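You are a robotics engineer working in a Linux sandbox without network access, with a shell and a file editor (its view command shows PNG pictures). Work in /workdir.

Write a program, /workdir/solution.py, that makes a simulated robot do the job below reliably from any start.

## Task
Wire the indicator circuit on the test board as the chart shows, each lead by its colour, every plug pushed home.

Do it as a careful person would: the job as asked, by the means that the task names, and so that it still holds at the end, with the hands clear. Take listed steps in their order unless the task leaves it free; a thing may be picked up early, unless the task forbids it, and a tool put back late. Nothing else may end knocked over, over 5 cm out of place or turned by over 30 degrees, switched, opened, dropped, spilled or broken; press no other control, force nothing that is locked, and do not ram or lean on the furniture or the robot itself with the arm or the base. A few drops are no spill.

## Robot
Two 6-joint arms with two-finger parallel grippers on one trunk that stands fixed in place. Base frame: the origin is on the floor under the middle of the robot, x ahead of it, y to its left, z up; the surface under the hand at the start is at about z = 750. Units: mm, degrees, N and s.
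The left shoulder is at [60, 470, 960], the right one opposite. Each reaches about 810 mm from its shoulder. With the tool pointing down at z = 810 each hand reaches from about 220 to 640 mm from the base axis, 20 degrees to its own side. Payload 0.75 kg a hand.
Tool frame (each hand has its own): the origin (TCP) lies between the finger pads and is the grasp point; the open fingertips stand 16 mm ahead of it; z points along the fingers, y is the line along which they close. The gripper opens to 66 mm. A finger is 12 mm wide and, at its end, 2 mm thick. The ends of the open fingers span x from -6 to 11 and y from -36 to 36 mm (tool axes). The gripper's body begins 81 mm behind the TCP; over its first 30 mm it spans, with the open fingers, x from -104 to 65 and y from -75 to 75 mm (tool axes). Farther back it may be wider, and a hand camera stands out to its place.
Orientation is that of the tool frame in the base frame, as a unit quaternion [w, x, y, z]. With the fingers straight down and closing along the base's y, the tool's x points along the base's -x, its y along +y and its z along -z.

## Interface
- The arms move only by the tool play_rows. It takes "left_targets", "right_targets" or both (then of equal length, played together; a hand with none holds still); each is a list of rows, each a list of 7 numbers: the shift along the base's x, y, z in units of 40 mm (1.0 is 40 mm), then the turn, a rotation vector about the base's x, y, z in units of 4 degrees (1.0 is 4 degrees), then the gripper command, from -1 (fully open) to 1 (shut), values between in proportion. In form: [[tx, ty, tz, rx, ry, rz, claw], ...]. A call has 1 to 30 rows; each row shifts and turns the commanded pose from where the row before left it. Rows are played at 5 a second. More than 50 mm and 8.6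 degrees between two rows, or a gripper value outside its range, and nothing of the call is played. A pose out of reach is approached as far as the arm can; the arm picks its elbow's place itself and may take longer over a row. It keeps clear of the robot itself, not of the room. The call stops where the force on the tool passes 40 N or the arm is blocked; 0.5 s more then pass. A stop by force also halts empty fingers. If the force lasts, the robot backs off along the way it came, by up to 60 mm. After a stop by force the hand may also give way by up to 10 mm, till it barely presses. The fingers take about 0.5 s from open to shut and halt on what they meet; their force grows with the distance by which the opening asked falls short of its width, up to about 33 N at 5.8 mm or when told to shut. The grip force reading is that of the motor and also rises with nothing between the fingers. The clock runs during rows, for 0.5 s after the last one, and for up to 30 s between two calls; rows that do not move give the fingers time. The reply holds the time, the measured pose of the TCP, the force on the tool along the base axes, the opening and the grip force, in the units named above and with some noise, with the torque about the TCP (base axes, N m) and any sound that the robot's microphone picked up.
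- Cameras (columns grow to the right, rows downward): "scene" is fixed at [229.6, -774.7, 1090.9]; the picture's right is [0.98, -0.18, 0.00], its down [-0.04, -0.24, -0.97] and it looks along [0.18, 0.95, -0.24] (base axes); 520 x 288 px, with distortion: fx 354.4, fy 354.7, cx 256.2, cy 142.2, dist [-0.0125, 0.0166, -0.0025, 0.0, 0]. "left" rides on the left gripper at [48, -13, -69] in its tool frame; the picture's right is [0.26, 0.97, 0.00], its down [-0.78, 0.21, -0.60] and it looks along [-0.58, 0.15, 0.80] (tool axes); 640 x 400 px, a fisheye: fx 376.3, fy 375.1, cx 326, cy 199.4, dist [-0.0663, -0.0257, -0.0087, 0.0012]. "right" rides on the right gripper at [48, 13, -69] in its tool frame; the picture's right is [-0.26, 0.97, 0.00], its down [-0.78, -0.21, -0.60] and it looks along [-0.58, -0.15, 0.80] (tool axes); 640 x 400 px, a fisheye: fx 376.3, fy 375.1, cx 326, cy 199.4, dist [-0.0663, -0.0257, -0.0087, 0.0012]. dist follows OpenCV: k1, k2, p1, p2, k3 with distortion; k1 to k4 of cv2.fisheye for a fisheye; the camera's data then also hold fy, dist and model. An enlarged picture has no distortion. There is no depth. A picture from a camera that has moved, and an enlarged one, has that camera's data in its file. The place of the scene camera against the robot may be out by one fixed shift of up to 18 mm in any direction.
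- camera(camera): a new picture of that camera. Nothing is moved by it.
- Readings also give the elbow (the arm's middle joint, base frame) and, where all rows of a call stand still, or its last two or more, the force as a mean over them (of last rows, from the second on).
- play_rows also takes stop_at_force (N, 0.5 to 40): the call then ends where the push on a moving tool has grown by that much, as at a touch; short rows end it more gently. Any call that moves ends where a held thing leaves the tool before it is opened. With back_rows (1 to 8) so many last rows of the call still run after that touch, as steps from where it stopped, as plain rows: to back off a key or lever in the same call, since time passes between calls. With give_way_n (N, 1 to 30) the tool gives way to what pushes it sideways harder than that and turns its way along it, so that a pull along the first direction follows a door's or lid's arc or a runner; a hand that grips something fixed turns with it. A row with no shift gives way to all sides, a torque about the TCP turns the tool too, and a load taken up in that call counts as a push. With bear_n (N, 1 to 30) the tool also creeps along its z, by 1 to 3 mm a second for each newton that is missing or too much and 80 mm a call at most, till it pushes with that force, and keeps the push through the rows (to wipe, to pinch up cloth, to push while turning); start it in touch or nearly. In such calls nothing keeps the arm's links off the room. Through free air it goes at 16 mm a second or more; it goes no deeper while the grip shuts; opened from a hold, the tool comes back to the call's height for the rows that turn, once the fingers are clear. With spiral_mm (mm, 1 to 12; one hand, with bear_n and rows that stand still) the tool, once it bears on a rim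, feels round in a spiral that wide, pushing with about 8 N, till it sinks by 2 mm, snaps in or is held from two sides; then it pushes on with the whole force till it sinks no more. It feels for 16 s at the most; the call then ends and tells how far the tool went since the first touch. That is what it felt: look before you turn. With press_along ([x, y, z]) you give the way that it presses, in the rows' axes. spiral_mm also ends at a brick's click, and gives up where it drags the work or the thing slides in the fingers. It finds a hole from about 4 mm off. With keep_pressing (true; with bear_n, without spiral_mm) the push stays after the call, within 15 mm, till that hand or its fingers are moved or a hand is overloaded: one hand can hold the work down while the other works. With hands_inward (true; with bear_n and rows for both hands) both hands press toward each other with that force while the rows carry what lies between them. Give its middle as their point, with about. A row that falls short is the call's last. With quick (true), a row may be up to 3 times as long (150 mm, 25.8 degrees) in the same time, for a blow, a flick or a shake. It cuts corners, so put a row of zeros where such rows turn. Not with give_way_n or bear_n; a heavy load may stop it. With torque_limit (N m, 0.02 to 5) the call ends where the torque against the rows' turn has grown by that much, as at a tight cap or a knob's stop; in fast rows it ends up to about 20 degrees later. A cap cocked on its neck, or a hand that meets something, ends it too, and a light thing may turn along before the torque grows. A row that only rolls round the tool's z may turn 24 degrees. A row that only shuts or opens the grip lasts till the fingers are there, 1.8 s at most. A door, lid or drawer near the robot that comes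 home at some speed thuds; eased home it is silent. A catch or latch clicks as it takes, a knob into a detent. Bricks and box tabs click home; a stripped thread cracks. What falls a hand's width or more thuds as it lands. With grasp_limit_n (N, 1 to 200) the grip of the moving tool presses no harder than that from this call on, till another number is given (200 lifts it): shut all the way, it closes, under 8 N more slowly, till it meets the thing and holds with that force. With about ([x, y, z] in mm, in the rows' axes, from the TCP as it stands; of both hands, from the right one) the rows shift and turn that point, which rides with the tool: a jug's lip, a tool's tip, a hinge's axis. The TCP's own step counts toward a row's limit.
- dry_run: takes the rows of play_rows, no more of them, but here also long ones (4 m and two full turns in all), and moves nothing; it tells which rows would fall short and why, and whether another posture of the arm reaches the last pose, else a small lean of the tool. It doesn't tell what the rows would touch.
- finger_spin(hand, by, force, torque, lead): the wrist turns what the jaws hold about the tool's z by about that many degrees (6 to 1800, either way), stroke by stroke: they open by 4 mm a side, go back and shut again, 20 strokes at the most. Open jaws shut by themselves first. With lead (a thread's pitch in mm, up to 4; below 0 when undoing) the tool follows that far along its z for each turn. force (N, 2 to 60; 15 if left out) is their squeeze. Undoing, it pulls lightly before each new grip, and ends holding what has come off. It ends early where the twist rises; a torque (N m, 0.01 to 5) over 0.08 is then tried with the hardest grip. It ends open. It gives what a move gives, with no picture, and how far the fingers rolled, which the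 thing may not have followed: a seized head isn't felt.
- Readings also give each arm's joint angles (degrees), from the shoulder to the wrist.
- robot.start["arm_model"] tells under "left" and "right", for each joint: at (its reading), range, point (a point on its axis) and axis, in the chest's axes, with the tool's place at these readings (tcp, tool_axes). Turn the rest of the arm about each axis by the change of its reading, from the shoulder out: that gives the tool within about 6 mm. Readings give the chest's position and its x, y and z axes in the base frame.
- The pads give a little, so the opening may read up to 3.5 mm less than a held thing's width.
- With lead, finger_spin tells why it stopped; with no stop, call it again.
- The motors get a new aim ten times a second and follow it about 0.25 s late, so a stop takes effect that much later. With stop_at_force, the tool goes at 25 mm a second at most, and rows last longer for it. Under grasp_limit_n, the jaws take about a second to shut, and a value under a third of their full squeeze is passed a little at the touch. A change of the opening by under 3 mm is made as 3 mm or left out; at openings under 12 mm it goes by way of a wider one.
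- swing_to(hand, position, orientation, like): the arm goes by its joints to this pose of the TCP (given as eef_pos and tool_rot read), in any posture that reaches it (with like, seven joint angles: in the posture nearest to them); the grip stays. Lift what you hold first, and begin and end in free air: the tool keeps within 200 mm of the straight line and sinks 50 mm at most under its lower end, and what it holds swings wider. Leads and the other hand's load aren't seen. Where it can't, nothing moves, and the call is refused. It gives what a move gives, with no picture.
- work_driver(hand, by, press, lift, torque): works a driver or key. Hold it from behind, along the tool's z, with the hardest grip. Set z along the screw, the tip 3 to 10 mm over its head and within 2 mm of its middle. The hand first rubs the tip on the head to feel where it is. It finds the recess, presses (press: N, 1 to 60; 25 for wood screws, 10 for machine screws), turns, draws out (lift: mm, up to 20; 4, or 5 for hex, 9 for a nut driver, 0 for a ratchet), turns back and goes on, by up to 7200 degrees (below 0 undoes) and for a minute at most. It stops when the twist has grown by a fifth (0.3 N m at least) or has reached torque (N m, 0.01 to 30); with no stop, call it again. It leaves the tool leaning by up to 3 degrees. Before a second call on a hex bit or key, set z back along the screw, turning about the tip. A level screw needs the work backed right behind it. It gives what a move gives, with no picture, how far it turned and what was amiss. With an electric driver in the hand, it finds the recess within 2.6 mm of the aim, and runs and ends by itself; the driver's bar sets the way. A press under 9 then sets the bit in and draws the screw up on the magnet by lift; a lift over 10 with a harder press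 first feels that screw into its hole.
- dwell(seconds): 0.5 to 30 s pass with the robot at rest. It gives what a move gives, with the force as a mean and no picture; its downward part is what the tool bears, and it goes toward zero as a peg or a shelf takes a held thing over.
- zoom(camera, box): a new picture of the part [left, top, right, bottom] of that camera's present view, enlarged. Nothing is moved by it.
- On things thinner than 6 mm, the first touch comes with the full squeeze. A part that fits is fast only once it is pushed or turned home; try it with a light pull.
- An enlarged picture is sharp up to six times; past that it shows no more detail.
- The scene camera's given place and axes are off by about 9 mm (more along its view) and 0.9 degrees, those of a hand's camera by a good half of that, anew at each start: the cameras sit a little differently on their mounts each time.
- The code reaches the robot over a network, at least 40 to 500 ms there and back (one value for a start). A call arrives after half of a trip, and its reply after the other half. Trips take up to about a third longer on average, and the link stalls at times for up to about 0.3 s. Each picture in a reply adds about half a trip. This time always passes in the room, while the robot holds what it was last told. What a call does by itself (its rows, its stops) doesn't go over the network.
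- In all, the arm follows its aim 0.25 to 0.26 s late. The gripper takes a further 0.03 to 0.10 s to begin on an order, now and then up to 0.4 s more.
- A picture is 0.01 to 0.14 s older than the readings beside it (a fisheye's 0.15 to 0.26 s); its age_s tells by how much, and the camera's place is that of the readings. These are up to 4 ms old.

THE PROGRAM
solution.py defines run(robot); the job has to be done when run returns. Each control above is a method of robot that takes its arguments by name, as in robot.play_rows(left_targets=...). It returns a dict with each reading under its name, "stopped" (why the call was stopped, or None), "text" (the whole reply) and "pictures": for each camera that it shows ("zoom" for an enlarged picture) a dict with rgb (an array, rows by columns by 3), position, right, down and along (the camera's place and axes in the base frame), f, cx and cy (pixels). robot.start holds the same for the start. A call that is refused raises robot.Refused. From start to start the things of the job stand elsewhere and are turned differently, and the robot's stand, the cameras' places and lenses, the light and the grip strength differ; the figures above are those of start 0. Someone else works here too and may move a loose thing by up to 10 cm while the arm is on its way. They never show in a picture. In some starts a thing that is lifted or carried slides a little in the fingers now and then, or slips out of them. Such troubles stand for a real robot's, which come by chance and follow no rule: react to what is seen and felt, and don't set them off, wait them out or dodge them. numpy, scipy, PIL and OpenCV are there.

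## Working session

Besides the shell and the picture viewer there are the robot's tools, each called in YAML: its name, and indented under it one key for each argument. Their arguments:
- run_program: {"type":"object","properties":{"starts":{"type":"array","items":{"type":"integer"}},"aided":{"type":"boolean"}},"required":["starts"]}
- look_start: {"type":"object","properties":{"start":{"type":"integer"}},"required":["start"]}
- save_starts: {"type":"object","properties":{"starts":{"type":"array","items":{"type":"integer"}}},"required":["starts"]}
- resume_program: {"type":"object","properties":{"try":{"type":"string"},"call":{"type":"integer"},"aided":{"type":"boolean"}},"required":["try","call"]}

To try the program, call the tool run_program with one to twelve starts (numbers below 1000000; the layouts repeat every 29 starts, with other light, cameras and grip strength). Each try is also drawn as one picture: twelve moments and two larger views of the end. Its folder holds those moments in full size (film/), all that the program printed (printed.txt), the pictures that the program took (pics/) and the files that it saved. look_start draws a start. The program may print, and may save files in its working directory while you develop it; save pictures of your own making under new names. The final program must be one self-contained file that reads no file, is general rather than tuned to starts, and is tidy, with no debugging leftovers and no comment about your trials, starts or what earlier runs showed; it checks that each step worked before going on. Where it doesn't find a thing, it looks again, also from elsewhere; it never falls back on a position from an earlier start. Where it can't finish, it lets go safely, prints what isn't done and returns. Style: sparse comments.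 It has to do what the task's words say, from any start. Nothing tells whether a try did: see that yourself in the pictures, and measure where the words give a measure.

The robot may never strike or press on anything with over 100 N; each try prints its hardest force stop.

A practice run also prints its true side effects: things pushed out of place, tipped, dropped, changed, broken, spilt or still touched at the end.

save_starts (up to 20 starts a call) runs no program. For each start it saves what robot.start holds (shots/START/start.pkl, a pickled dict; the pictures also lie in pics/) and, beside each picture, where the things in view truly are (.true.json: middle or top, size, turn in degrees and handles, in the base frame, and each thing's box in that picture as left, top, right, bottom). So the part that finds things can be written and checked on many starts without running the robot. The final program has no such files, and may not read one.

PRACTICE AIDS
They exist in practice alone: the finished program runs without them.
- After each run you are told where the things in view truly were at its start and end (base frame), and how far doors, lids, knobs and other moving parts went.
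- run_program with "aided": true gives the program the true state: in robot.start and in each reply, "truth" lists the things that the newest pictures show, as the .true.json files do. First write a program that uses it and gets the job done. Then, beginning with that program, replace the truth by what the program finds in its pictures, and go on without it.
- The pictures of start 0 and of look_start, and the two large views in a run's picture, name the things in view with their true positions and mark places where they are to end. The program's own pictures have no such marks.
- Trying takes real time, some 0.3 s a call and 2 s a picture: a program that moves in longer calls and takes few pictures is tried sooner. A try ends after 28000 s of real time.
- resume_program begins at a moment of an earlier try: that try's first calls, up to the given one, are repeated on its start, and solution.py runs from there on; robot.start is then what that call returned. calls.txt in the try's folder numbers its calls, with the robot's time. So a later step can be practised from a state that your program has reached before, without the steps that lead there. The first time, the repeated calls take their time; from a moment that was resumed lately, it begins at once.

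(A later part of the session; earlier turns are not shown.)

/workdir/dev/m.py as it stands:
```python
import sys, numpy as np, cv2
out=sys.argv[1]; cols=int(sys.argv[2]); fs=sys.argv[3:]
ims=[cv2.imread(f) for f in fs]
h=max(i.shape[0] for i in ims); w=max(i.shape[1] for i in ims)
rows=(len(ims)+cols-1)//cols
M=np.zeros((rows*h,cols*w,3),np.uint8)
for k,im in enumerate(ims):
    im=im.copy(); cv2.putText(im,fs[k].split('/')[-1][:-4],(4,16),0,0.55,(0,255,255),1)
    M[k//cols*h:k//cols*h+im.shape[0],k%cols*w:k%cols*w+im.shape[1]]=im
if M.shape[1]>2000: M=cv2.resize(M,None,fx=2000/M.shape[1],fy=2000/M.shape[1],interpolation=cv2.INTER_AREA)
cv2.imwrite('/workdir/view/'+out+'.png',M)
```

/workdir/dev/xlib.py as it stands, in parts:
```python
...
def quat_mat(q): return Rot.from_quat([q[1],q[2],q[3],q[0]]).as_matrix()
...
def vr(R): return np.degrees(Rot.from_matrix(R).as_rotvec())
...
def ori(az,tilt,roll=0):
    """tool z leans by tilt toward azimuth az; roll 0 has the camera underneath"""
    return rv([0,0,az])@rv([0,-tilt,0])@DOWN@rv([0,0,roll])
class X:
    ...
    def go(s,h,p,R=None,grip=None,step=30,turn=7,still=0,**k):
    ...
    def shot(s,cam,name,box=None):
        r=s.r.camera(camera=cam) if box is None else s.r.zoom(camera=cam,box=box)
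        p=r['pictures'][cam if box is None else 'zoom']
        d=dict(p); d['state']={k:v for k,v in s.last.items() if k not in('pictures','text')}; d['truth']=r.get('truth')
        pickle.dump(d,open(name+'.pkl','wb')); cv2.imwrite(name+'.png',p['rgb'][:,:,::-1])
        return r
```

View /workdir/view/a.png

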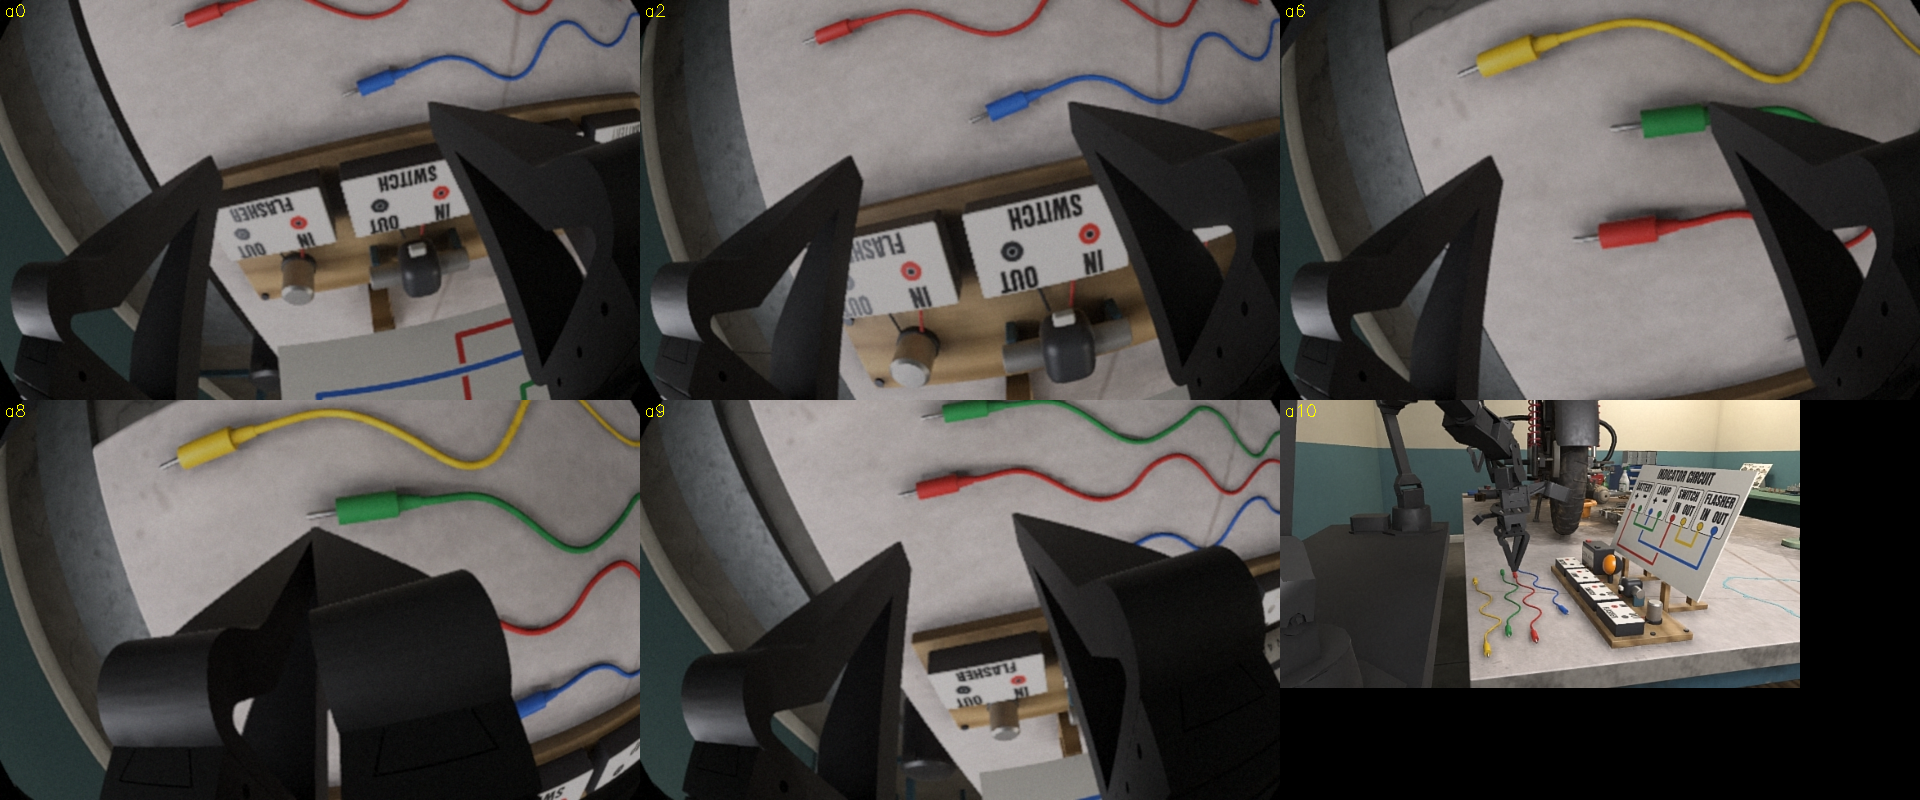

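View /workdir/view/b.png

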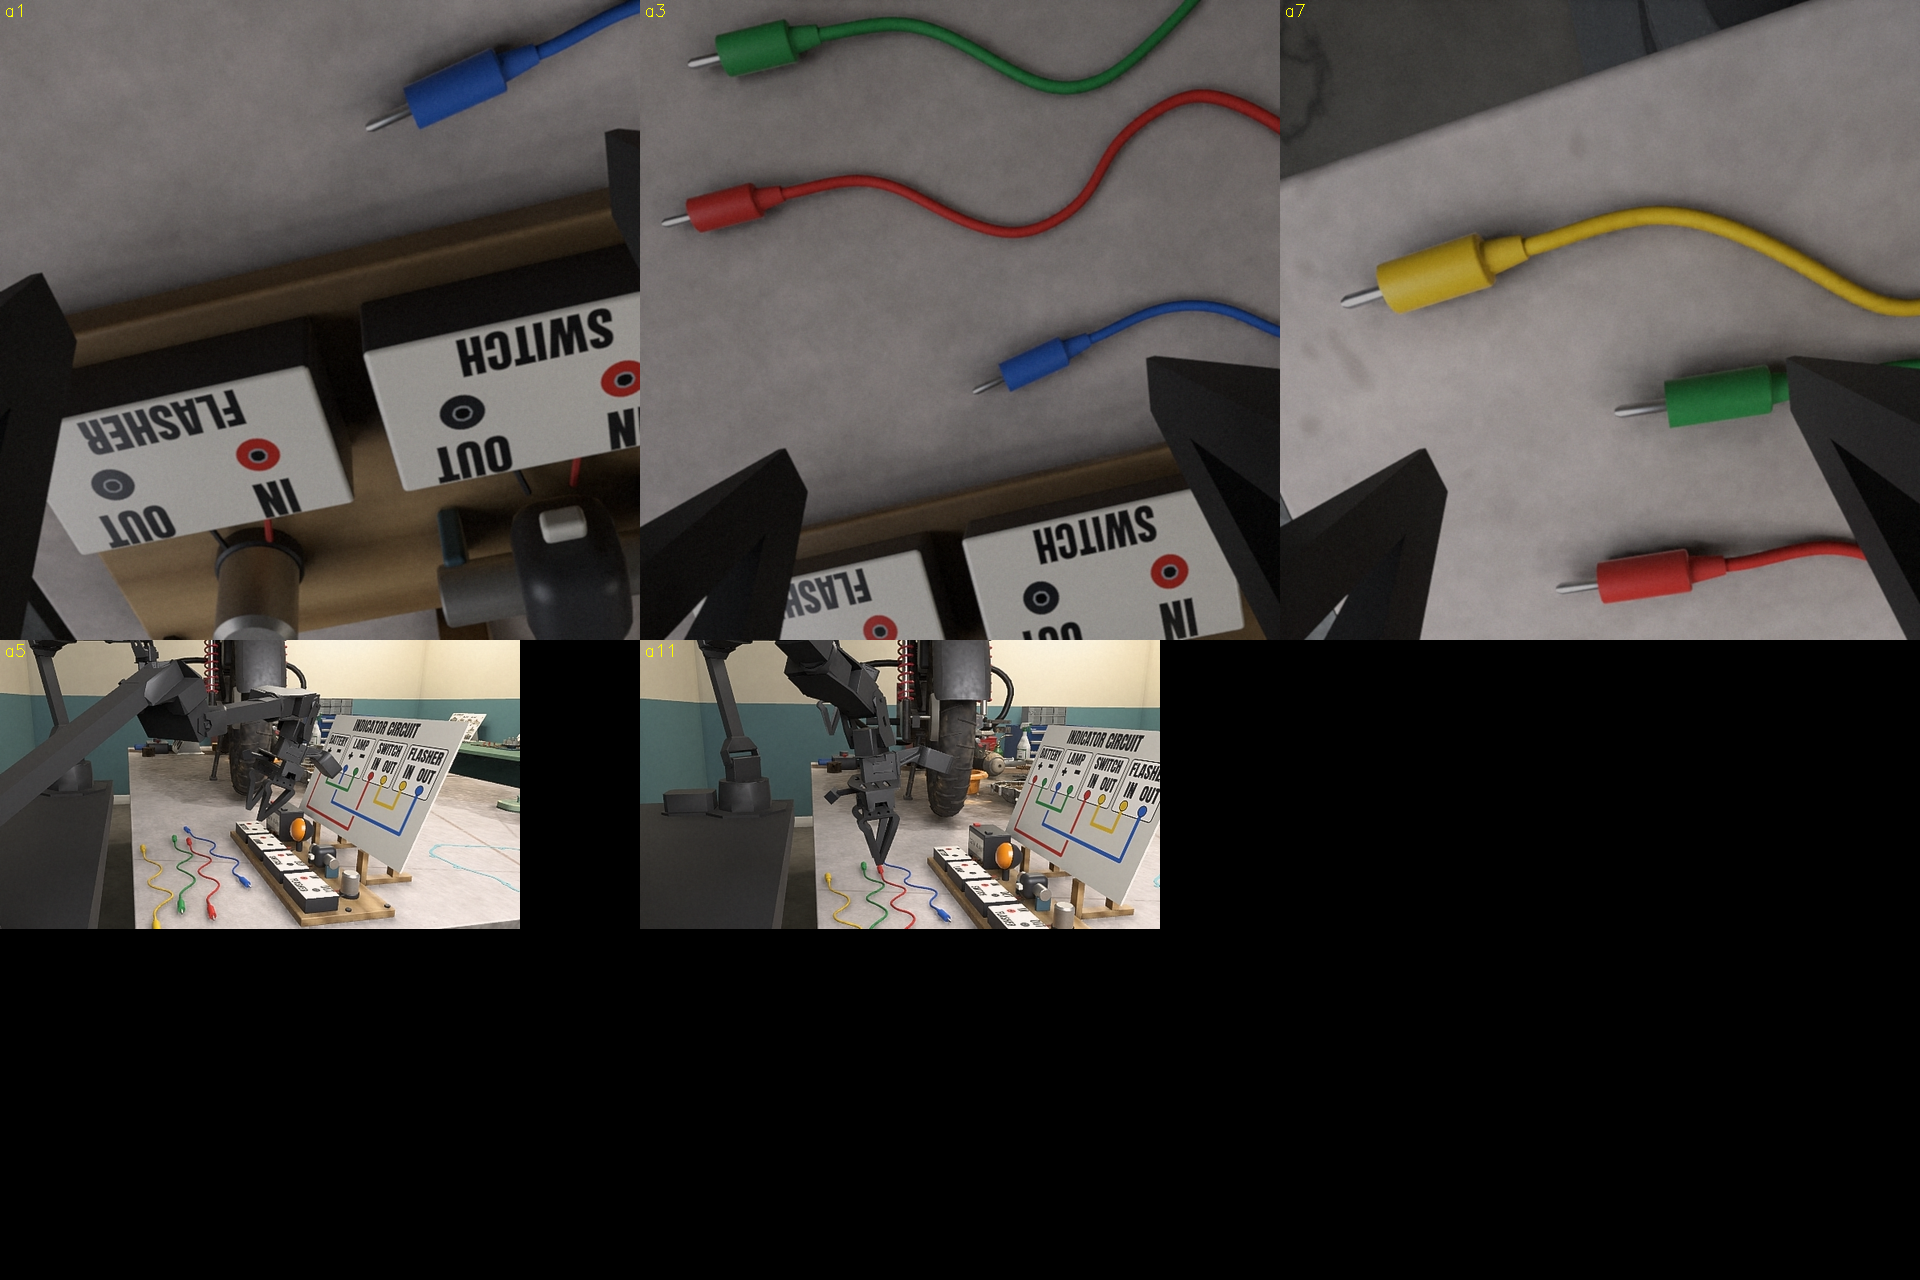

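```bash
cd /workdir; cat > dev/e2.py <<'E'
def run(robot):
    x=X(robot)
    x.go('left',[280,300,1050],ori(0,0))
    x.go('right',[330,-330,880],ori(0,0),grip=0.3,still=3)
    x.shot('scene','a0'); x.shot('scene','a1',[140,0,420,230])
    x.go('right',[330,-330,880],ori(0,0,90),still=3)
    x.shot('scene','a2',[140,0,420,230])
    x.go('right',[330,-330,880],ori(0,0,0),still=3)
    x.go('right',[380,-130,900],ori(0,0,0),still=3)
    x.go('left',[380,80,980],ori(-90,45,0),still=3)
    x.shot('left','a3'); x.shot('left','a4',[120,0,520,400])
    x.go('left',[380,60,900],ori(-90,45,0),still=3)
    x.shot('left','a5'); x.shot('left','a6',[120,0,520,400])
E
cat dev/xlib.py dev/e2.py > solution.py
```

```text
(no output)
```

run_program:
  starts: [0]
  aided: true

```text
start 0: the program ran to its end; ended at 22 s after 14 calls; force stops 0; side effects: none; picture: runs/005_start0/film.png
truly, at the start (base frame, mm): red lead middle [376.0, -19.0, 753.0]; red plug middle [369.0, 161.0, 756.0], turned 7.0 degrees; red plug middle [354.0, -197.0, 756.0], turned -10.0 degrees; yellow lead middle [274.0, -49.0, 753.0]; yellow plug middle [256.0, 130.0, 756.0], turned 8.0 degrees; yellow plug middle [262.0, -228.0, 756.0], turned -7.0 degrees; blue lead middle [423.0, 84.0, 753.0]; blue plug middle [377.0, 258.0, 756.0], turned 17.0 degrees; blue plug middle [440.0, -95.0, 756.0], turned 2.0 degrees; green lead middle [337.0, 10.0, 753.0]; green plug middle [336.0, 190.0, 756.0], turned 4.0 degrees; green plug middle [308.0, -167.0, 756.0], turned -11.0 degrees
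truly, at the end (base frame, mm): red lead middle [376.0, -19.0, 753.0]; red plug middle [369.0, 161.0, 756.0], turned 7.0 degrees; red plug middle [354.0, -197.0, 756.0], turned -10.0 degrees; yellow lead middle [274.0, -49.0, 753.0]; yellow plug middle [256.0, 130.0, 756.0], turned 8.0 degrees; yellow plug middle [262.0, -228.0, 756.0], turned -7.0 degrees; blue lead middle [423.0, 84.0, 753.0]; blue plug middle [377.0, 258.0, 756.0], turned 17.0 degrees; blue plug middle [440.0, -95.0, 756.0], turned 2.0 degrees; green lead middle [337.0, 10.0, 753.0]; green plug middle [336.0, 190.0, 756.0], turned 4.0 degrees; green plug middle [308.0, -167.0, 756.0], turned -11.0 degrees
left t 2.2 cmd [ 280.  300. 1050.] err [ 0.5 -1.6  4.1] rot [-0.34  0.23  0.  ] F [5.5, -4.6, 3.4] w 65.9 q [37.6, -15.1, 0.0, 107.2, 0.4, 87.9, 37.6]
right t 4.8 cmd [ 330. -330.  880.] err [-1.2  0.6  2. ] rot [0.34 0.23 0.23] F [5.8, 4.4, -0.3] w 23.4 q [27.4, 0.5, 0.0, 125.9, 0.5, 53.8, 26.9]
right t 8.8 cmd [ 330. -330.  880.] err [-3.5 -2.4  2.4] rot [-1.46  0.32 -0.16] F [-1.7, -1.4, -0.7] w 23.4 q [28.1, 0.4, 0.0, 125.9, -1.4, 54.7, 119.0]
right t 12.7 cmd [ 330. -330.  880.] err [-2.4  0.5  2. ] rot [ 0.11  0.   -0.23] F [3.8, 1.8, -3.0] w 23.4 q [27.6, 0.2, 0.0, 126.2, 0.2, 53.6, 27.6]
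right t 15.2 cmd [ 380. -130.  900.] err [-2.8 -4.1 -0.6] rot [-0.46  0.    0.23] F [-6.5, -7.9, -0.6] w 23.4 q [46.8, 25.4, 0.0, 85.4, -0.3, 69.5, 46.6]
left t 19.4 cmd [380.  80. 980.] err [-4.6  1.9 -2. ] rot [ 0.18  1.99 -0.91] F [-6.8, 4.1, 0.4] w 65.9 q [37.5, 14.0, 0.0, 98.9, 49.4, 49.9, -80.1]
left t 21.4 cmd [380.  60. 900.] err [1.4 3.7 4.9] rot [-0.41  1.38 -0.48] F [1.4, -0.5, 3.9] w 65.9 q [39.0, 22.8, 0.0, 101.4, 59.2, 41.3, -92.4]
```

```bash
cd /workdir/runs/005_start0; python3 - <<'E'
import cv2
for n in ['a1','a2']:
    im=cv2.imread(n+'.png'); cv2.imwrite(n+'x.png',cv2.resize(im,None,fx=2,fy=2,interpolation=cv2.INTER_CUBIC))
E
python3 ../../dev/m.py a 2 a1x.png a2x.png  a5.png a6.png
```

```text
(no output)
```

View /workdir/view/a.png

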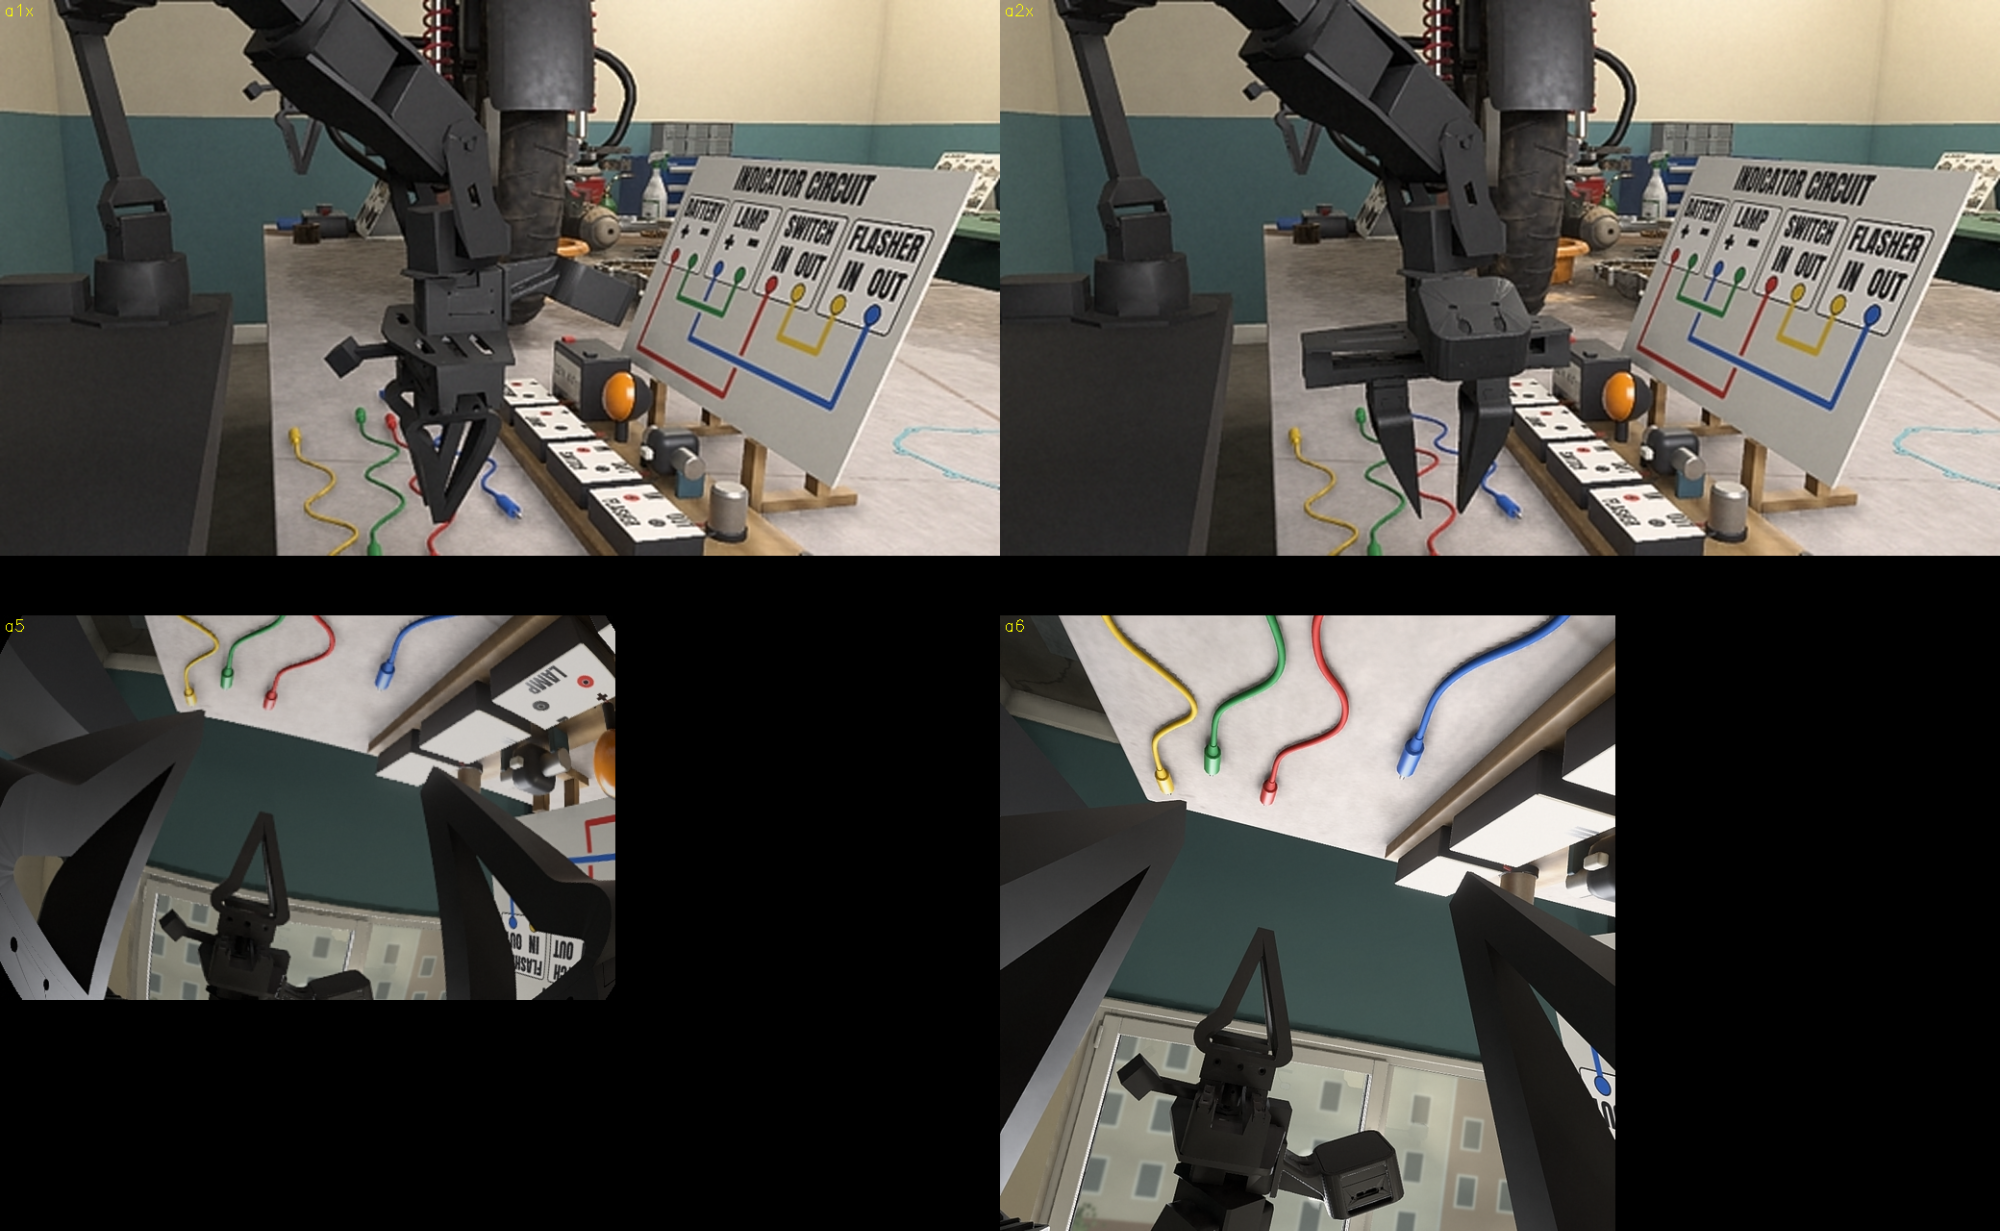

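```bash
cd /workdir; cat >> dev/xlib.py <<'E'
SIDE={'left':-1,'right':1}
def Rz(a): c,s=np.cos(np.radians(a)),np.sin(np.radians(a)); return np.array([[c,-s,0],[s,c,0],[0,0,1.]])
def Ry(a): c,s=np.cos(np.radians(a)),np.sin(np.radians(a)); return np.array([[c,0,s],[0,1.,0],[-s,0,c]])
UP,FORE,HAND,BEND=305.85,300.,199.7,11.23
def fk(h,q):
    s=SIDE[h]; A=Rz(s*q[0]); F=A@Ry(q[1]+q[2]); R=F@Rz(s*q[3])@Ry(q[4])@Rz(s*q[5])
    return np.array([60,-470*s,960.])+(A@Ry(q[1]+BEND))[:,2]*UP+F[:,2]*FORE+R[:,2]*HAND,R
def ik(h,p,R):
    s=SIDE[h]; w=p-R[:,2]*HAND-np.array([60,-470*s,960.]); d=np.linalg.norm(w)
    if d>UP+FORE: return None
    az=np.degrees(np.arctan2(w[1],w[0])); th=np.degrees(np.arctan2(np.hypot(w[0],w[1]),w[2]))
    a=np.degrees(np.arccos((UP**2+d*d-FORE**2)/(2*UP*d))); b=np.degrees(np.arccos((FORE**2+d*d-UP**2)/(2*FORE*d)))
    q1=th-a-BEND; M=(Rz(az)@Ry(th+b)).T@R
    return np.array([s*az,q1,th+b-q1,s*np.degrees(np.arctan2(M[1,2],M[0,2])),np.degrees(np.arccos(M[2,2])),s*np.degrees(np.arctan2(M[2,1],-M[2,0]))])
E
python3 - <<'E'
import sys; sys.path.insert(0,'dev')
from xlib import *
for s in range(0,29,5):
    d=pickle.load(open(f'shots/{s}/start.pkl','rb'))
    for h in ['left','right']:
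        q=np.array(d['arm_model'][h]['at'])[[0,1,3,4,5,6]]
        p,R=fk(h,q); print(p-d[h+'_eef_pos'],vr(R@quat_mat(d[h+'_tool_rot']).T),ik(h,np.array(d[h+'_eef_pos']),quat_mat(d[h+'_tool_rot']))-q)
for h,p,R in [('right',[400,-120,960],ori(0,-10)),('right',[354,-197,770],ori(-80,40,180)),('right',[520,-130,820],ori(0,50)),('right',[520,-10,820],ori(0,50)),('right',[520,-10,820],ori(20,50)),('right',[520,40,820],ori(20,50)),('left',[520,150,820],ori(0,50))]:
    print(ik(h,np.array(p,float),R))
E
cat > dev/e3.py <<'E'
def run(robot):
    x=X(robot)
    x.go('left',[250,330,1050],ori(0,0))
    n=0
    for p,R in [([400,-170,930],ori(0,0)),([430,-80,930],ori(0,0)),([440,-170,900],ori(0,-20)),([440,-100,900],ori(0,-15)),([440,-30,900],ori(30,10)),([400,-100,1000],ori(0,0)),([330,-150,950],ori(0,0)),([450,-100,900],ori(0,25)),([450,0,900],ori(0,25))]:
        x.go('right',p,R,still=3); x.shot('right',f'r{n}'); x.shot('right',f'rz{n}',[190,90,450,350]); n+=1
    x.go('right',[500,-100,900],ori(0,50),still=3)
    for d in [[1,0,0]]*8+[[-1,0,0]]*10+[[0,1,0]]*8+[[0,-1,0]]*10+[[0,0,1]]*8+[[0,0,-1]]*10:
        x.go('right',x.cmd['right'][0]+d,still=1)
    for i in range(3): x.go('right',x.cmd['right'][0],still=15)
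    x.go('right',[250,-330,1050],ori(0,0))
    n=0
    for p,R in [([400,170,930],ori(0,0)),([430,80,930],ori(0,0)),([440,170,900],ori(0,-20)),([440,100,900],ori(0,-15)),([440,30,900],ori(-30,10)),([400,100,1000],ori(0,0)),([330,150,950],ori(0,0)),([450,100,900],ori(0,25)),([450,0,900],ori(0,25))]:
        x.go('left',p,R,still=3); x.shot('left',f'l{n}'); x.shot('left',f'lz{n}',[190,90,450,350]); n+=1
E
cat dev/xlib.py dev/e3.py > solution.py
```

```text
[-0.11 -0.12  0.01] [ 0.02  0.01 -0.01] [-0.02 -0.03  0.05  0.01 -0.04 -0.01]
[-0.01  0.24  0.07] [0.01 0.05 0.04] [-0.01 -0.05  0.08 -0.04 -0.06  0.03]
[ 0.02 -0.03  0.15] [ 0.03  0.05 -0.02] [ 0.01 -0.05  0.1  -0.02 -0.11  0.03]
[ 0.   -0.05  0.06] [0.07 0.11 0.01] [ 0.07  0.    0.01 -0.13 -0.02  0.07]
[-0.02 -0.15  0.08] [-0.06  0.11 -0.  ] [ 0.05 -0.03  0.05 -0.13 -0.03  0.03]
[-0.04  0.04 -0.11] [-0.03  0.1   0.02] [ 0.02 -0.06  0.07 -0.06 -0.09  0.04]
[-0.1  -0.11 -0.  ] [-0.07  0.01 -0.09] [ 0.    0.03 -0.04 -0.05  0.06  0.1 ]
[-0.27 -0.    0.04] [ 0.02  0.08 -0.01] [ 0.01  0.01 -0.   -0.08 -0.04 -0.02]
[-0.16  0.08  0.  ] [-0.03  0.05 -0.04] [ 0.02  0.03 -0.05 -0.06  0.01  0.06]
[ 0.03 -0.02  0.08] [-0.05  0.05 -0.08] [ 0.01 -0.05  0.08 -0.01 -0.1  -0.07]
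[-0.06  0.12  0.16] [-0.05  0.04  0.04] [ 0.03  0.04 -0.04 -0.07  0.01 -0.01]
[-0.03 -0.24 -0.23] [-0.03 -0.01  0.05] [ 0.01  0.02 -0.07  0.03  0.04  0.06]
[43.05 33.05 61.21  6.82 93.06 42.98]
[ 55.77  46.67  85.03 -27.04  80.46 -31.88]
[ 47.92  39.85  92.94 -77.8   35.57 110.56]
[ 56.28  56.15  59.37 -58.09  48.64  90.62]
[ 52.2   48.81  74.41 -65.9   26.56  85.47]
[ 55.36  56.9   57.84 -53.98  33.24  73.51]
[ 46.19  37.86  97.09 -81.74  33.96 113.89]
```

run_program:
  starts: [0]
  aided: true

```text
start 0: the program ran to its end; ended at 114 s after 114 calls; force stops 0; side effects: none; picture: runs/006_start0/film.png
truly, at the start (base frame, mm): red lead middle [376.0, -19.0, 753.0]; red plug middle [369.0, 161.0, 756.0], turned 7.0 degrees; red plug middle [354.0, -197.0, 756.0], turned -10.0 degrees; yellow lead middle [274.0, -49.0, 753.0]; yellow plug middle [256.0, 130.0, 756.0], turned 8.0 degrees; yellow plug middle [262.0, -228.0, 756.0], turned -7.0 degrees; blue lead middle [423.0, 84.0, 753.0]; blue plug middle [377.0, 258.0, 756.0], turned 17.0 degrees; blue plug middle [440.0, -95.0, 756.0], turned 2.0 degrees; green lead middle [337.0, 10.0, 753.0]; green plug middle [336.0, 190.0, 756.0], turned 4.0 degrees; green plug middle [308.0, -167.0, 756.0], turned -11.0 degrees
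truly, at the end (base frame, mm): red lead middle [376.0, -19.0, 753.0]; red plug middle [369.0, 161.0, 756.0], turned 7.0 degrees; red plug middle [354.0, -197.0, 756.0], turned -10.0 degrees; yellow lead middle [274.0, -49.0, 753.0]; yellow plug middle [256.0, 130.0, 756.0], turned 8.0 degrees; yellow plug middle [262.0, -228.0, 756.0], turned -7.0 degrees; blue lead middle [423.0, 84.0, 753.0]; blue plug middle [377.0, 258.0, 756.0], turned 17.0 degrees; blue plug middle [440.0, -95.0, 756.0], turned 2.0 degrees; green lead middle [337.0, 10.0, 753.0]; green plug middle [336.0, 190.0, 756.0], turned 4.0 degrees; green plug middle [308.0, -167.0, 756.0], turned -11.0 degrees
t [-0.49  0.2   0.78] F [2.6, 2.2, 1.3] w 65.9 q [52.4, 31.8, 0.0, 90.1, -63.5, 42.3, 95.0]
right t 75.9 cmd [ 498. -102.  900.] err [-2.7  0.  -3.7] rot [-0.44  0.1   0.68] F [0.9, 1.8, 1.4] w 65.9 q [52.4, 31.8, 0.0, 90.1, -63.6, 42.3, 95.2]
right t 76.9 cmd [ 498. -102.  899.] err [-2.5  0.1 -2.6] rot [-0.34  0.1   0.73] F [1.8, 1.5, 2.1] w 65.9 q [52.4, 31.8, 0.0, 90.2, -63.7, 42.2, 95.3]
right t 77.9 cmd [ 498. -102.  898.] err [-2.1  0.3 -1.6] rot [-0.19 -0.05  0.67] F [1.0, 1.8, 2.0] w 65.9 q [52.4, 31.8, 0.0, 90.2, -63.9, 42.1, 95.6]
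right t 81.7 cmd [ 498. -102.  898.] err [-2.1  0.  -2.3] rot [-0.24 -0.05  0.78] F [0.8, 1.5, 1.4] w 65.9 q [52.4, 31.8, 0.0, 90.2, -63.9, 42.1, 95.6]
right t 85.4 cmd [ 498. -102.  898.] err [-2.1 -0.3 -2.7] rot [-0.29 -0.05  0.62] F [1.0, 0.9, 1.7] w 65.9 q [52.3, 31.8, 0.0, 90.3, -63.9, 42.1, 95.6]
right t 89.2 cmd [ 498. -102.  898.] err [-2.1 -0.5 -2.7] rot [-0.29  0.1   0.62] F [-0.1, 0.9, 1.0] w 65.9 q [52.3, 31.8, 0.0, 90.3, -64.0, 42.1, 95.6]
right t 92.4 cmd [ 250. -330. 1050.] err [1.6 2.5 4.5] rot [ 0.46 -0.69 -0.23] F [4.8, 4.4, 2.7] w 65.9 q [36.7, -23.3, 0.0, 114.2, 0.0, 88.3, 36.8]
left t 95.3 cmd [400. 170. 930.] err [-2.3  6.   1.4] rot [-0.23  0.57  0.34] F [-6.6, 6.5, 0.0] w 65.9 q [40.8, 20.8, 0.0, 86.3, 0.6, 73.3, 40.9]
left t 97.6 cmd [430.  80. 930.] err [-1.4  4.7 -1.3] rot [-0.23  0.46  0.11] F [-10.8, 12.3, -1.9] w 65.9 q [46.1, 39.1, 0.0, 56.0, 0.5, 85.1, 46.1]
left t 99.8 cmd [440. 170. 900.] err [0.  0.7 4.6] rot [-0.71 -0.55  0.59] F [1.0, -1.6, 2.1] w 65.9 q [33.5, 40.8, 0.0, 59.8, 11.5, 95.3, 33.3]
left t 101.9 cmd [440. 100. 900.] err [-1.9  3.8 -1. ] rot [-0.31  0.51  0.27] F [-7.5, 7.1, -0.6] w 65.9 q [40.2, 49.1, 0.0, 44.7, 10.3, 97.9, 40.8]
left t 104.5 cmd [440.  30. 900.] err [ -1.1   3.  -13.3] rot [0.5  1.68 0.22] F [10.9, -13.3, -0.6] w 65.9 q [49.9, 45.0, 0.0, 53.9, -2.6, 73.3, 20.7]
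left t 107.1 cmd [ 400.  100. 1000.] err [-0.5 -2.  -9. ] rot [ 0.46  0.69 -0.69] F [8.7, -9.1, 0.3] w 65.9 q [47.5, 31.2, 0.0, 57.9, 0.3, 91.8, 46.8]
left t 109.4 cmd [330. 150. 950.] err [ 1.8  1.7 -2.8] rot [ 0.23  0.34 -0.11] F [7.6, -7.7, 0.9] w 65.9 q [49.4, 14.6, 0.0, 92.5, 0.3, 73.3, 49.2]
left t 111.8 cmd [450. 100. 900.] err [-1.6  6.2 -1.4] rot [ 0.05  0.29 -0.22] F [-3.7, 4.9, -0.3] w 65.9 q [50.0, 28.9, 0.0, 83.4, -23.4, 53.6, 61.3]
left t 114.0 cmd [450.   0. 900.] err [-1.9  5.1 -3. ] rot [ 0.16 -0.07 -0.2 ] F [-9.0, 15.1, -1.4] w 65.9 q [56.8, 46.6, 0.0, 52.1, -22.3, 68.7, 62.4]
```

```bash
cd /workdir/runs/006_start0; cut -c1-130 printed.txt | sed 's/  */ /g'; python3 ../../dev/m.py a 5 rz[0-8].png lz[0-8].png
```

```text
left t 2.4 cmd [ 250. 330. 1050.] err [ 0.2 -1.4 6. ] rot [-0.57 -0.11 0.34] F [4.7, -4.0, 3.0] w 65.9 q [36.2, -23.4, 0.0, 114
right t 4.4 cmd [ 400. -170. 930.] err [-0.5 -0.4 4.8] rot [ 0.46 -0.46 0.34] F [0.8, 0.7, 3.0] w 65.9 q [41.4, 20.9, 0.0, 85.4
right t 6.6 cmd [430. -80. 930.] err [-2.2 -2.7 -2. ] rot [-0.23 0.11 0.34] F [-10.7, -11.9, -1.3] w 65.9 q [46.5, 39.3, 0.0, 55
right t 8.8 cmd [ 440. -170. 900.] err [-0.3 1.1 3.3] rot [ 0.28 -0.66 -0.4 ] F [0.8, 1.2, 2.2] w 65.9 q [33.9, 41.2, 0.0, 59.4
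right t 10.9 cmd [ 440. -100. 900.] err [-2.7 -2.6 -1.6] rot [ 0.11 0.17 -0.01] F [-14.6, -11.6, -1.6] w 65.9 q [40.5, 49.2, 0.0
right t 13.5 cmd [440. -30. 900.] err [ -1.1 -2.5 -15.1] rot [-0.66 1.4 -0.24] F [12.3, 13.6, -0.8] w 65.9 q [50.1, 45.1, 0.0, 
right t 16.1 cmd [ 400. -100. 1000.] err [ -0.4 1.7 -10.9] rot [-1.03 0.46 0.69] F [4.3, 6.4, 0.0] w 65.9 q [47.7, 31.4, 0.0, 
right t 18.3 cmd [ 330. -150. 950.] err [ 1.1 -1.8 -4.3] rot [-0.57 0.11 0.23] F [6.9, 7.1, 0.2] w 65.9 q [49.7, 14.7, 0.0, 92.
right t 20.8 cmd [ 450. -100. 900.] err [-2.9 -4.3 -2.5] rot [-0.46 0.4 0.48] F [-4.5, -7.3, 0.9] w 65.9 q [50.3, 29.2, 0.0, 8
right t 23.0 cmd [450. 0. 900.] err [-1.8 -3.6 -4.7] rot [-0.52 0.04 0.24] F [-8.3, -13.7, -0.9] w 65.9 q [56.9, 47.3, 0.0, 51
right t 25.2 cmd [ 500. -100. 900.] err [ -2. -1.4 -13. ] rot [-1.06 0.56 0.64] F [6.3, 10.0, -3.3] w 65.9 q [52.2, 33.2, 0.0
right t 26.2 cmd [ 501. -100. 900.] err [ -3.1 -1.5 -12.9] rot [-1.06 0.56 0.64] F [4.0, 6.1, -3.4] w 65.9 q [52.2, 33.2, 0.0,
right t 27.1 cmd [ 502. -100. 900.] err [ -4. -1.5 -12.7] rot [-1.06 0.56 0.64] F [2.0, 4.3, -4.2] w 65.9 q [52.2, 33.2, 0.0,
right t 28.1 cmd [ 503. -100. 900.] err [ -4.7 -1.6 -12.5] rot [-0.96 0.56 0.69] F [1.6, 3.0, -3.8] w 65.9 q [52.1, 33.2, 0.0,
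right t 29.1 cmd [ 504. -100. 900.] err [ -5.1 -2.1 -12.3] rot [-1.16 0.71 0.6 ] F [-2.3, -1.8, -3.7] w 65.9 q [52.0, 33.2, 0.
right t 30.1 cmd [ 505. -100. 900.] err [ -5.3 -2.6 -12.1] rot [-1.06 0.71 0.64] F [-2.3, -1.2, -3.7] w 65.9 q [51.9, 33.2, 0.
right t 31.0 cmd [ 506. -100. 900.] err [ -5.3 -2.7 -10.9] rot [-0.96 0.56 0.69] F [-2.7, -2.4, -3.4] w 65.9 q [51.8, 33.2, 0.
right t 32.0 cmd [ 507. -100. 900.] err [-5.2 -1.9 -9.5] rot [-0.85 0.46 0.74] F [-5.2, -4.0, -1.7] w 65.9 q [51.8, 33.2, 0.0, 
right t 33.0 cmd [ 508. -100. 900.] err [-5.3 -2.4 -9.1] rot [-0.8 0.46 0.64] F [-3.4, -3.4, -1.6] w 65.9 q [51.7, 33.2, 0.0, 
right t 34.0 cmd [ 507. -100. 900.] err [-4.2 -2.4 -8.9] rot [-0.8 0.46 0.64] F [-1.5, -1.1, -1.5] w 65.9 q [51.7, 33.2, 0.0, 
right t 34.9 cmd [ 506. -100. 900.] err [-3.1 -2.3 -8.7] rot [-0.8 0.46 0.64] F [-0.8, -0.6, -1.2] w 65.9 q [51.6, 33.1, 0.0, 
right t 35.9 cmd [ 505. -100. 900.] err [-2. -2.3 -8.6] rot [-0.7 0.35 0.69] F [1.0, 1.3, -1.5] w 65.9 q [51.6, 33.1, 0.0, 88
right t 36.9 cmd [ 504. -100. 900.] err [-1. -2.5 -8.7] rot [-0.65 0.46 0.58] F [5.4, 6.3, -0.4] w 65.9 q [51.6, 33.1, 0.0, 88
right t 37.9 cmd [ 503. -100. 900.] err [-0.2 -2.8 -9. ] rot [-0.65 0.46 0.58] F [5.9, 7.0, -1.9] w 65.9 q [51.6, 33.1, 0.0, 88
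right t 38.8 cmd [ 502. -100. 900.] err [ 0. -2.3 -9.2] rot [-0.71 0.35 0.43] F [6.6, 6.5, -2.2] w 65.9 q [51.8, 33.1, 0.0, 88
right t 39.8 cmd [ 501. -100. 900.] err [ 0.4 -3.1 -10.3] rot [-0.81 0.46 0.38] F [6.5, 7.6, -2.2] w 65.9 q [51.8, 33.1, 0.0,
right t 40.8 cmd [ 500. -100. 900.] err [ 1. -2.8 -10.2] rot [-0.75 0.46 0.53] F [7.0, 7.4, -3.7] w 65.9 q [51.8, 33.1, 0.0,
right t 41.8 cmd [ 499. -100. 900.] err [ 0.2 -2.5 -11. ] rot [-0.86 0.46 0.48] F [7.0, 7.5, -2.8] w 65.9 q [52.0, 33.0, 0.0,
right t 42.7 cmd [ 498. -100. 900.] err [ 0.4 -3.6 -11.6] rot [-0.96 0.56 0.44] F [7.7, 9.2, -3.7] w 65.9 q [52.0, 32.9, 0.0,
right t 43.7 cmd [498. -99. 900.] err [ 0.3 -4.6 -11.4] rot [-0.96 0.56 0.44] F [5.1, 5.1, -2.7] w 65.9 q [52.0, 32.9, 0.0, 89
right t 44.7 cmd [498. -98. 900.] err [ -0.4 -5. -11.5] rot [-1.07 0.56 0.39] F [2.6, 1.5, -3.0] w 65.9 q [52.1, 32.9, 0.0, 89
right t 45.7 cmd [498. -97. 900.] err [ -1. -5.6 -11.3] rot [-1.07 0.56 0.39] F [0.1, -1.6, -2.5] w 65.9 q [52.3, 32.9, 0.0, 8
right t 46.6 cmd [498. -96. 900.] err [ -1.9 -5.9 -10.9] rot [-1.11 0.56 0.49] F [-3.0, -4.9, -0.9] w 65.9 q [52.4, 32.9, 0.0, 
right t 47.6 cmd [498. -95. 900.] err [-1.5 -6.1 -9.8] rot [-1.02 0.46 0.28] F [-2.7, -5.5, -1.4] w 65.9 q [52.5, 32.9, 0.0, 89.
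right t 48.6 cmd [498. -94. 900.] err [-1.2 -6.2 -8.7] rot [-0.76 0.46 0.28] F [-3.1, -5.6, -1.3] w 65.9 q [52.5, 32.9, 0.0, 89.
right t 49.6 cmd [498. -93. 900.] err [-1.7 -5.9 -7.4] rot [-0.76 0.31 0.28] F [-3.5, -6.3, -1.0] w 65.9 q [52.6, 32.9, 0.0, 88.
right t 50.5 cmd [498. -92. 900.] err [-1.2 -5.8 -6. ] rot [-0.51 0.2 0.27] F [-4.9, -7.5, 0.7] w 65.9 q [52.7, 32.9, 0.0, 88.6
right t 51.5 cmd [498. -93. 900.] err [-1.1 -4.6 -5.9] rot [-0.51 0.2 0.27] F [-2.9, -4.6, -0.7] w 65.9 q [52.7, 32.9, 0.0, 88.
right t 52.5 cmd [498. -94. 900.] err [-1.1 -3.5 -5.8] rot [-0.51 0.2 0.27] F [-1.5, -0.5, 0.0] w 65.9 q [52.7, 32.9, 0.0, 88.5
right t 53.5 cmd [498. -95. 900.] err [-1.2 -2.4 -5.9] rot [-0.51 0.2 0.27] F [2.6, 3.0, 0.6] w 65.9 q [52.7, 32.9, 0.0, 88.6, 
right t 54.5 cmd [498. -96. 900.] err [-1.4 -1. -6.3] rot [-0.45 0.2 0.42] F [5.4, 6.5, -1.2] w 65.9 q [52.7, 32.9, 0.0, 88.6,
right t 55.5 cmd [498. -97. 900.] err [-1.7 -0.7 -7.2] rot [-0.6 0.31 0.48] F [4.9, 6.2, -1.3] w 65.9 q [52.7, 32.9, 0.0, 88.8,
right t 56.4 cmd [498. -98. 900.] err [-2.4 0.2 -7.9] rot [-0.6 0.31 0.73] F [4.4, 7.1, -1.3] w 65.9 q [52.7, 32.9, 0.0, 89.0,
right t 57.4 cmd [498. -99. 900.] err [-3. 0.2 -9.6] rot [-0.85 0.35 0.74] F [5.5, 8.4, -1.6] w 65.9 q [52.7, 32.8, 0.0, 89.3,
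right t 58.4 cmd [ 498. -100. 900.] err [ -3.1 0.6 -10.3] rot [-0.9 0.46 0.84] F [5.5, 9.4, -2.3] w 65.9 q [52.6, 32.8, 0.0,
right t 59.4 cmd [ 498. -101. 900.] err [ -3.1 0.5 -11.2] rot [-1. 0.56 0.8 ] F [6.2, 9.5, -2.9] w 65.9 q [52.6, 32.8, 0.0,
right t 60.3 cmd [ 498. -102. 900.] err [ -3.5 0.5 -12.4] rot [-1.11 0.71 0.75] F [6.3, 9.2, -2.9] w 65.9 q [52.5, 32.8, 0.0,
right t 61.3 cmd [ 498. -102. 901.] err [ -3.4 0.6 -12.3] rot [-1. 0.56 0.8 ] F [6.2, 9.8, -2.4] w 65.9 q [52.5, 32.6, 0.0,
right t 62.3 cmd [ 498. -102. 902.] err [ -3.3 0.3 -12.4] rot [-0.9 0.46 0.84] F [5.7, 7.9, -3.6] w 65.9 q [52.5, 32.5, 0.0,
right t 63.2 cmd [ 498. -102. 903.] err [ -3.5 0.3 -12.6] rot [-0.9 0.56 0.85] F [5.8, 7.6, -4.8] w 65.9 q [52.5, 32.4, 0.0,
right t 64.2 cmd [ 498. -102. 904.] err [ -3.4 0.1 -13.1] rot [-0.9 0.56 0.85] F [5.4, 7.8, -4.5] w 65.9 q [52.5, 32.3, 0.0,
right t 65.2 cmd [ 498. -102. 905.] err [ -3.8 -0.5 -13.7] rot [-0.96 0.71 0.69] F [3.7, 5.8, -4.9] w 65.9 q [52.5, 32.3, 0.0,
right t 66.2 cmd [ 498. -102. 906.] err [ -3.8 -0.6 -14. ] rot [-1. 0.56 0.8 ] F [3.0, 5.8, -5.4] w 65.9 q [52.4, 32.2, 0.0,
right t 67.2 cmd [ 498. -102. 907.] err [ -3.9 -0.7 -14.5] rot [-1. 0.71 0.8 ] F [4.6, 5.7, -5.5] w 65.9 q [52.4, 32.1, 0.0,
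right t 68.2 cmd [ 498. -102. 908.] err [ -3.9 -0.9 -13.7] rot [-1. 0.71 0.8 ] F [3.2, 5.3, -4.2] w 65.9 q [52.4, 31.9, 0.0,
right t 69.1 cmd [ 498. -102. 907.] err [ -3.9 -1. -12.5] rot [-1. 0.71 0.8 ] F [4.4, 6.7, -3.6] w 65.9 q [52.4, 31.9, 0.0,
right t 70.1 cmd [ 498. -102. 906.] err [ -3.7 -1. -11.2] rot [-1. 0.56 0.8 ] F [4.3, 7.1, -3.4] w 65.9 q [52.4, 31.8, 0.0,
right t 71.1 cmd [ 498. -102. 905.] err [ -3.7 -1. -10. ] rot [-1. 0.56 0.8 ] F [1.2, 2.9, -2.4] w 65.9 q [52.4, 31.8, 0.0,
right t 72.0 cmd [ 498. -102. 904.] err [-3.5 -1. -8.7] rot [-1. 0.46 0.8 ] F [2.2, 2.2, -0.7] w 65.9 q [52.4, 31.8, 0.0, 90
right t 73.0 cmd [ 498. -102. 903.] err [-3.3 -0.8 -7.3] rot [-0.75 0.35 0.79] F [1.4, 1.9, -0.4] w 65.9 q [52.4, 31.8, 0.0, 90
right t 74.0 cmd [ 498. -102. 902.] err [-3.1 -0.5 -6. ] rot [-0.64 0.31 0.84] F [1.0, 4.6, -0.2] w 65.9 q [52.4, 31.8, 0.0, 90
right t 75.0 cmd [ 498. -102. 901.] err [-2.8 -0.1 -4.8] rot [-0.49 0.2 0.78] F [2.6, 2.2, 1.3] w 65.9 q [52.4, 31.8, 0.0, 90.
right t 75.9 cmd [ 498. -102. 900.] err [-2.7 0. -3.7] rot [-0.44 0.1 0.68] F [0.9, 1.8, 1.4] w 65.9 q [52.4, 31.8, 0.0, 90.
right t 76.9 cmd [ 498. -102. 899.] err [-2.5 0.1 -2.6] rot [-0.34 0.1 0.73] F [1.8, 1.5, 2.1] w 65.9 q [52.4, 31.8, 0.0, 90.
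right t 77.9 cmd [ 498. -102. 898.] err [-2.1 0.3 -1.6] rot [-0.19 -0.05 0.67] F [1.0, 1.8, 2.0] w 65.9 q [52.4, 31.8, 0.0, 90.
right t 81.7 cmd [ 498. -102. 898.] err [-2.1 0. -2.3] rot [-0.24 -0.05 0.78] F [0.8, 1.5, 1.4] w 65.9 q [52.4, 31.8, 0.0, 90.
right t 85.4 cmd [ 498. -102. 898.] err [-2.1 -0.3 -2.7] rot [-0.29 -0.05 0.62] F [1.0, 0.9, 1.7] w 65.9 q [52.3, 31.8, 0.0, 90.
right t 89.2 cmd [ 498. -102. 898.] err [-2.1 -0.5 -2.7] rot [-0.29 0.1 0.62] F [-0.1, 0.9, 1.0] w 65.9 q [52.3, 31.8, 0.0, 90
right t 92.4 cmd [ 250. -330. 1050.] err [1.6 2.5 4.5] rot [ 0.46 -0.69 -0.23] F [4.8, 4.4, 2.7] w 65.9 q [36.7, -23.3, 0.0, 114.2
left t 95.3 cmd [400. 170. 930.] err [-2.3 6. 1.4] rot [-0.23 0.57 0.34] F [-6.6, 6.5, 0.0] w 65.9 q [40.8, 20.8, 0.0, 86.3, 
left t 97.6 cmd [430. 80. 930.] err [-1.4 4.7 -1.3] rot [-0.23 0.46 0.11] F [-10.8, 12.3, -1.9] w 65.9 q [46.1, 39.1, 0.0, 56.
left t 99.8 cmd [440. 170. 900.] err [0. 0.7 4.6] rot [-0.71 -0.55 0.59] F [1.0, -1.6, 2.1] w 65.9 q [33.5, 40.8, 0.0, 59.8, 11.
left t 101.9 cmd [440. 100. 900.] err [-1.9 3.8 -1. ] rot [-0.31 0.51 0.27] F [-7.5, 7.1, -0.6] w 65.9 q [40.2, 49.1, 0.0, 44.7
left t 104.5 cmd [440. 30. 900.] err [ -1.1 3. -13.3] rot [0.5 1.68 0.22] F [10.9, -13.3, -0.6] w 65.9 q [49.9, 45.0, 0.0, 53
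left t 107.1 cmd [ 400. 100. 1000.] err [-0.5 -2. -9. ] rot [ 0.46 0.69 -0.69] F [8.7, -9.1, 0.3] w 65.9 q [47.5, 31.2, 0.0, 57
left t 109.4 cmd [330. 150. 950.] err [ 1.8 1.7 -2.8] rot [ 0.23 0.34 -0.11] F [7.6, -7.7, 0.9] w 65.9 q [49.4, 14.6, 0.0, 92.5,
left t 111.8 cmd [450. 100. 900.] err [-1.6 6.2 -1.4] rot [ 0.05 0.29 -0.22] F [-3.7, 4.9, -0.3] w 65.9 q [50.0, 28.9, 0.0, 83.4
left t 114.0 cmd [450. 0. 900.] err [-1.9 5.1 -3. ] rot [ 0.16 -0.07 -0.2 ] F [-9.0, 15.1, -1.4] w 65.9 q [56.8, 46.6, 0.0, 52.
```

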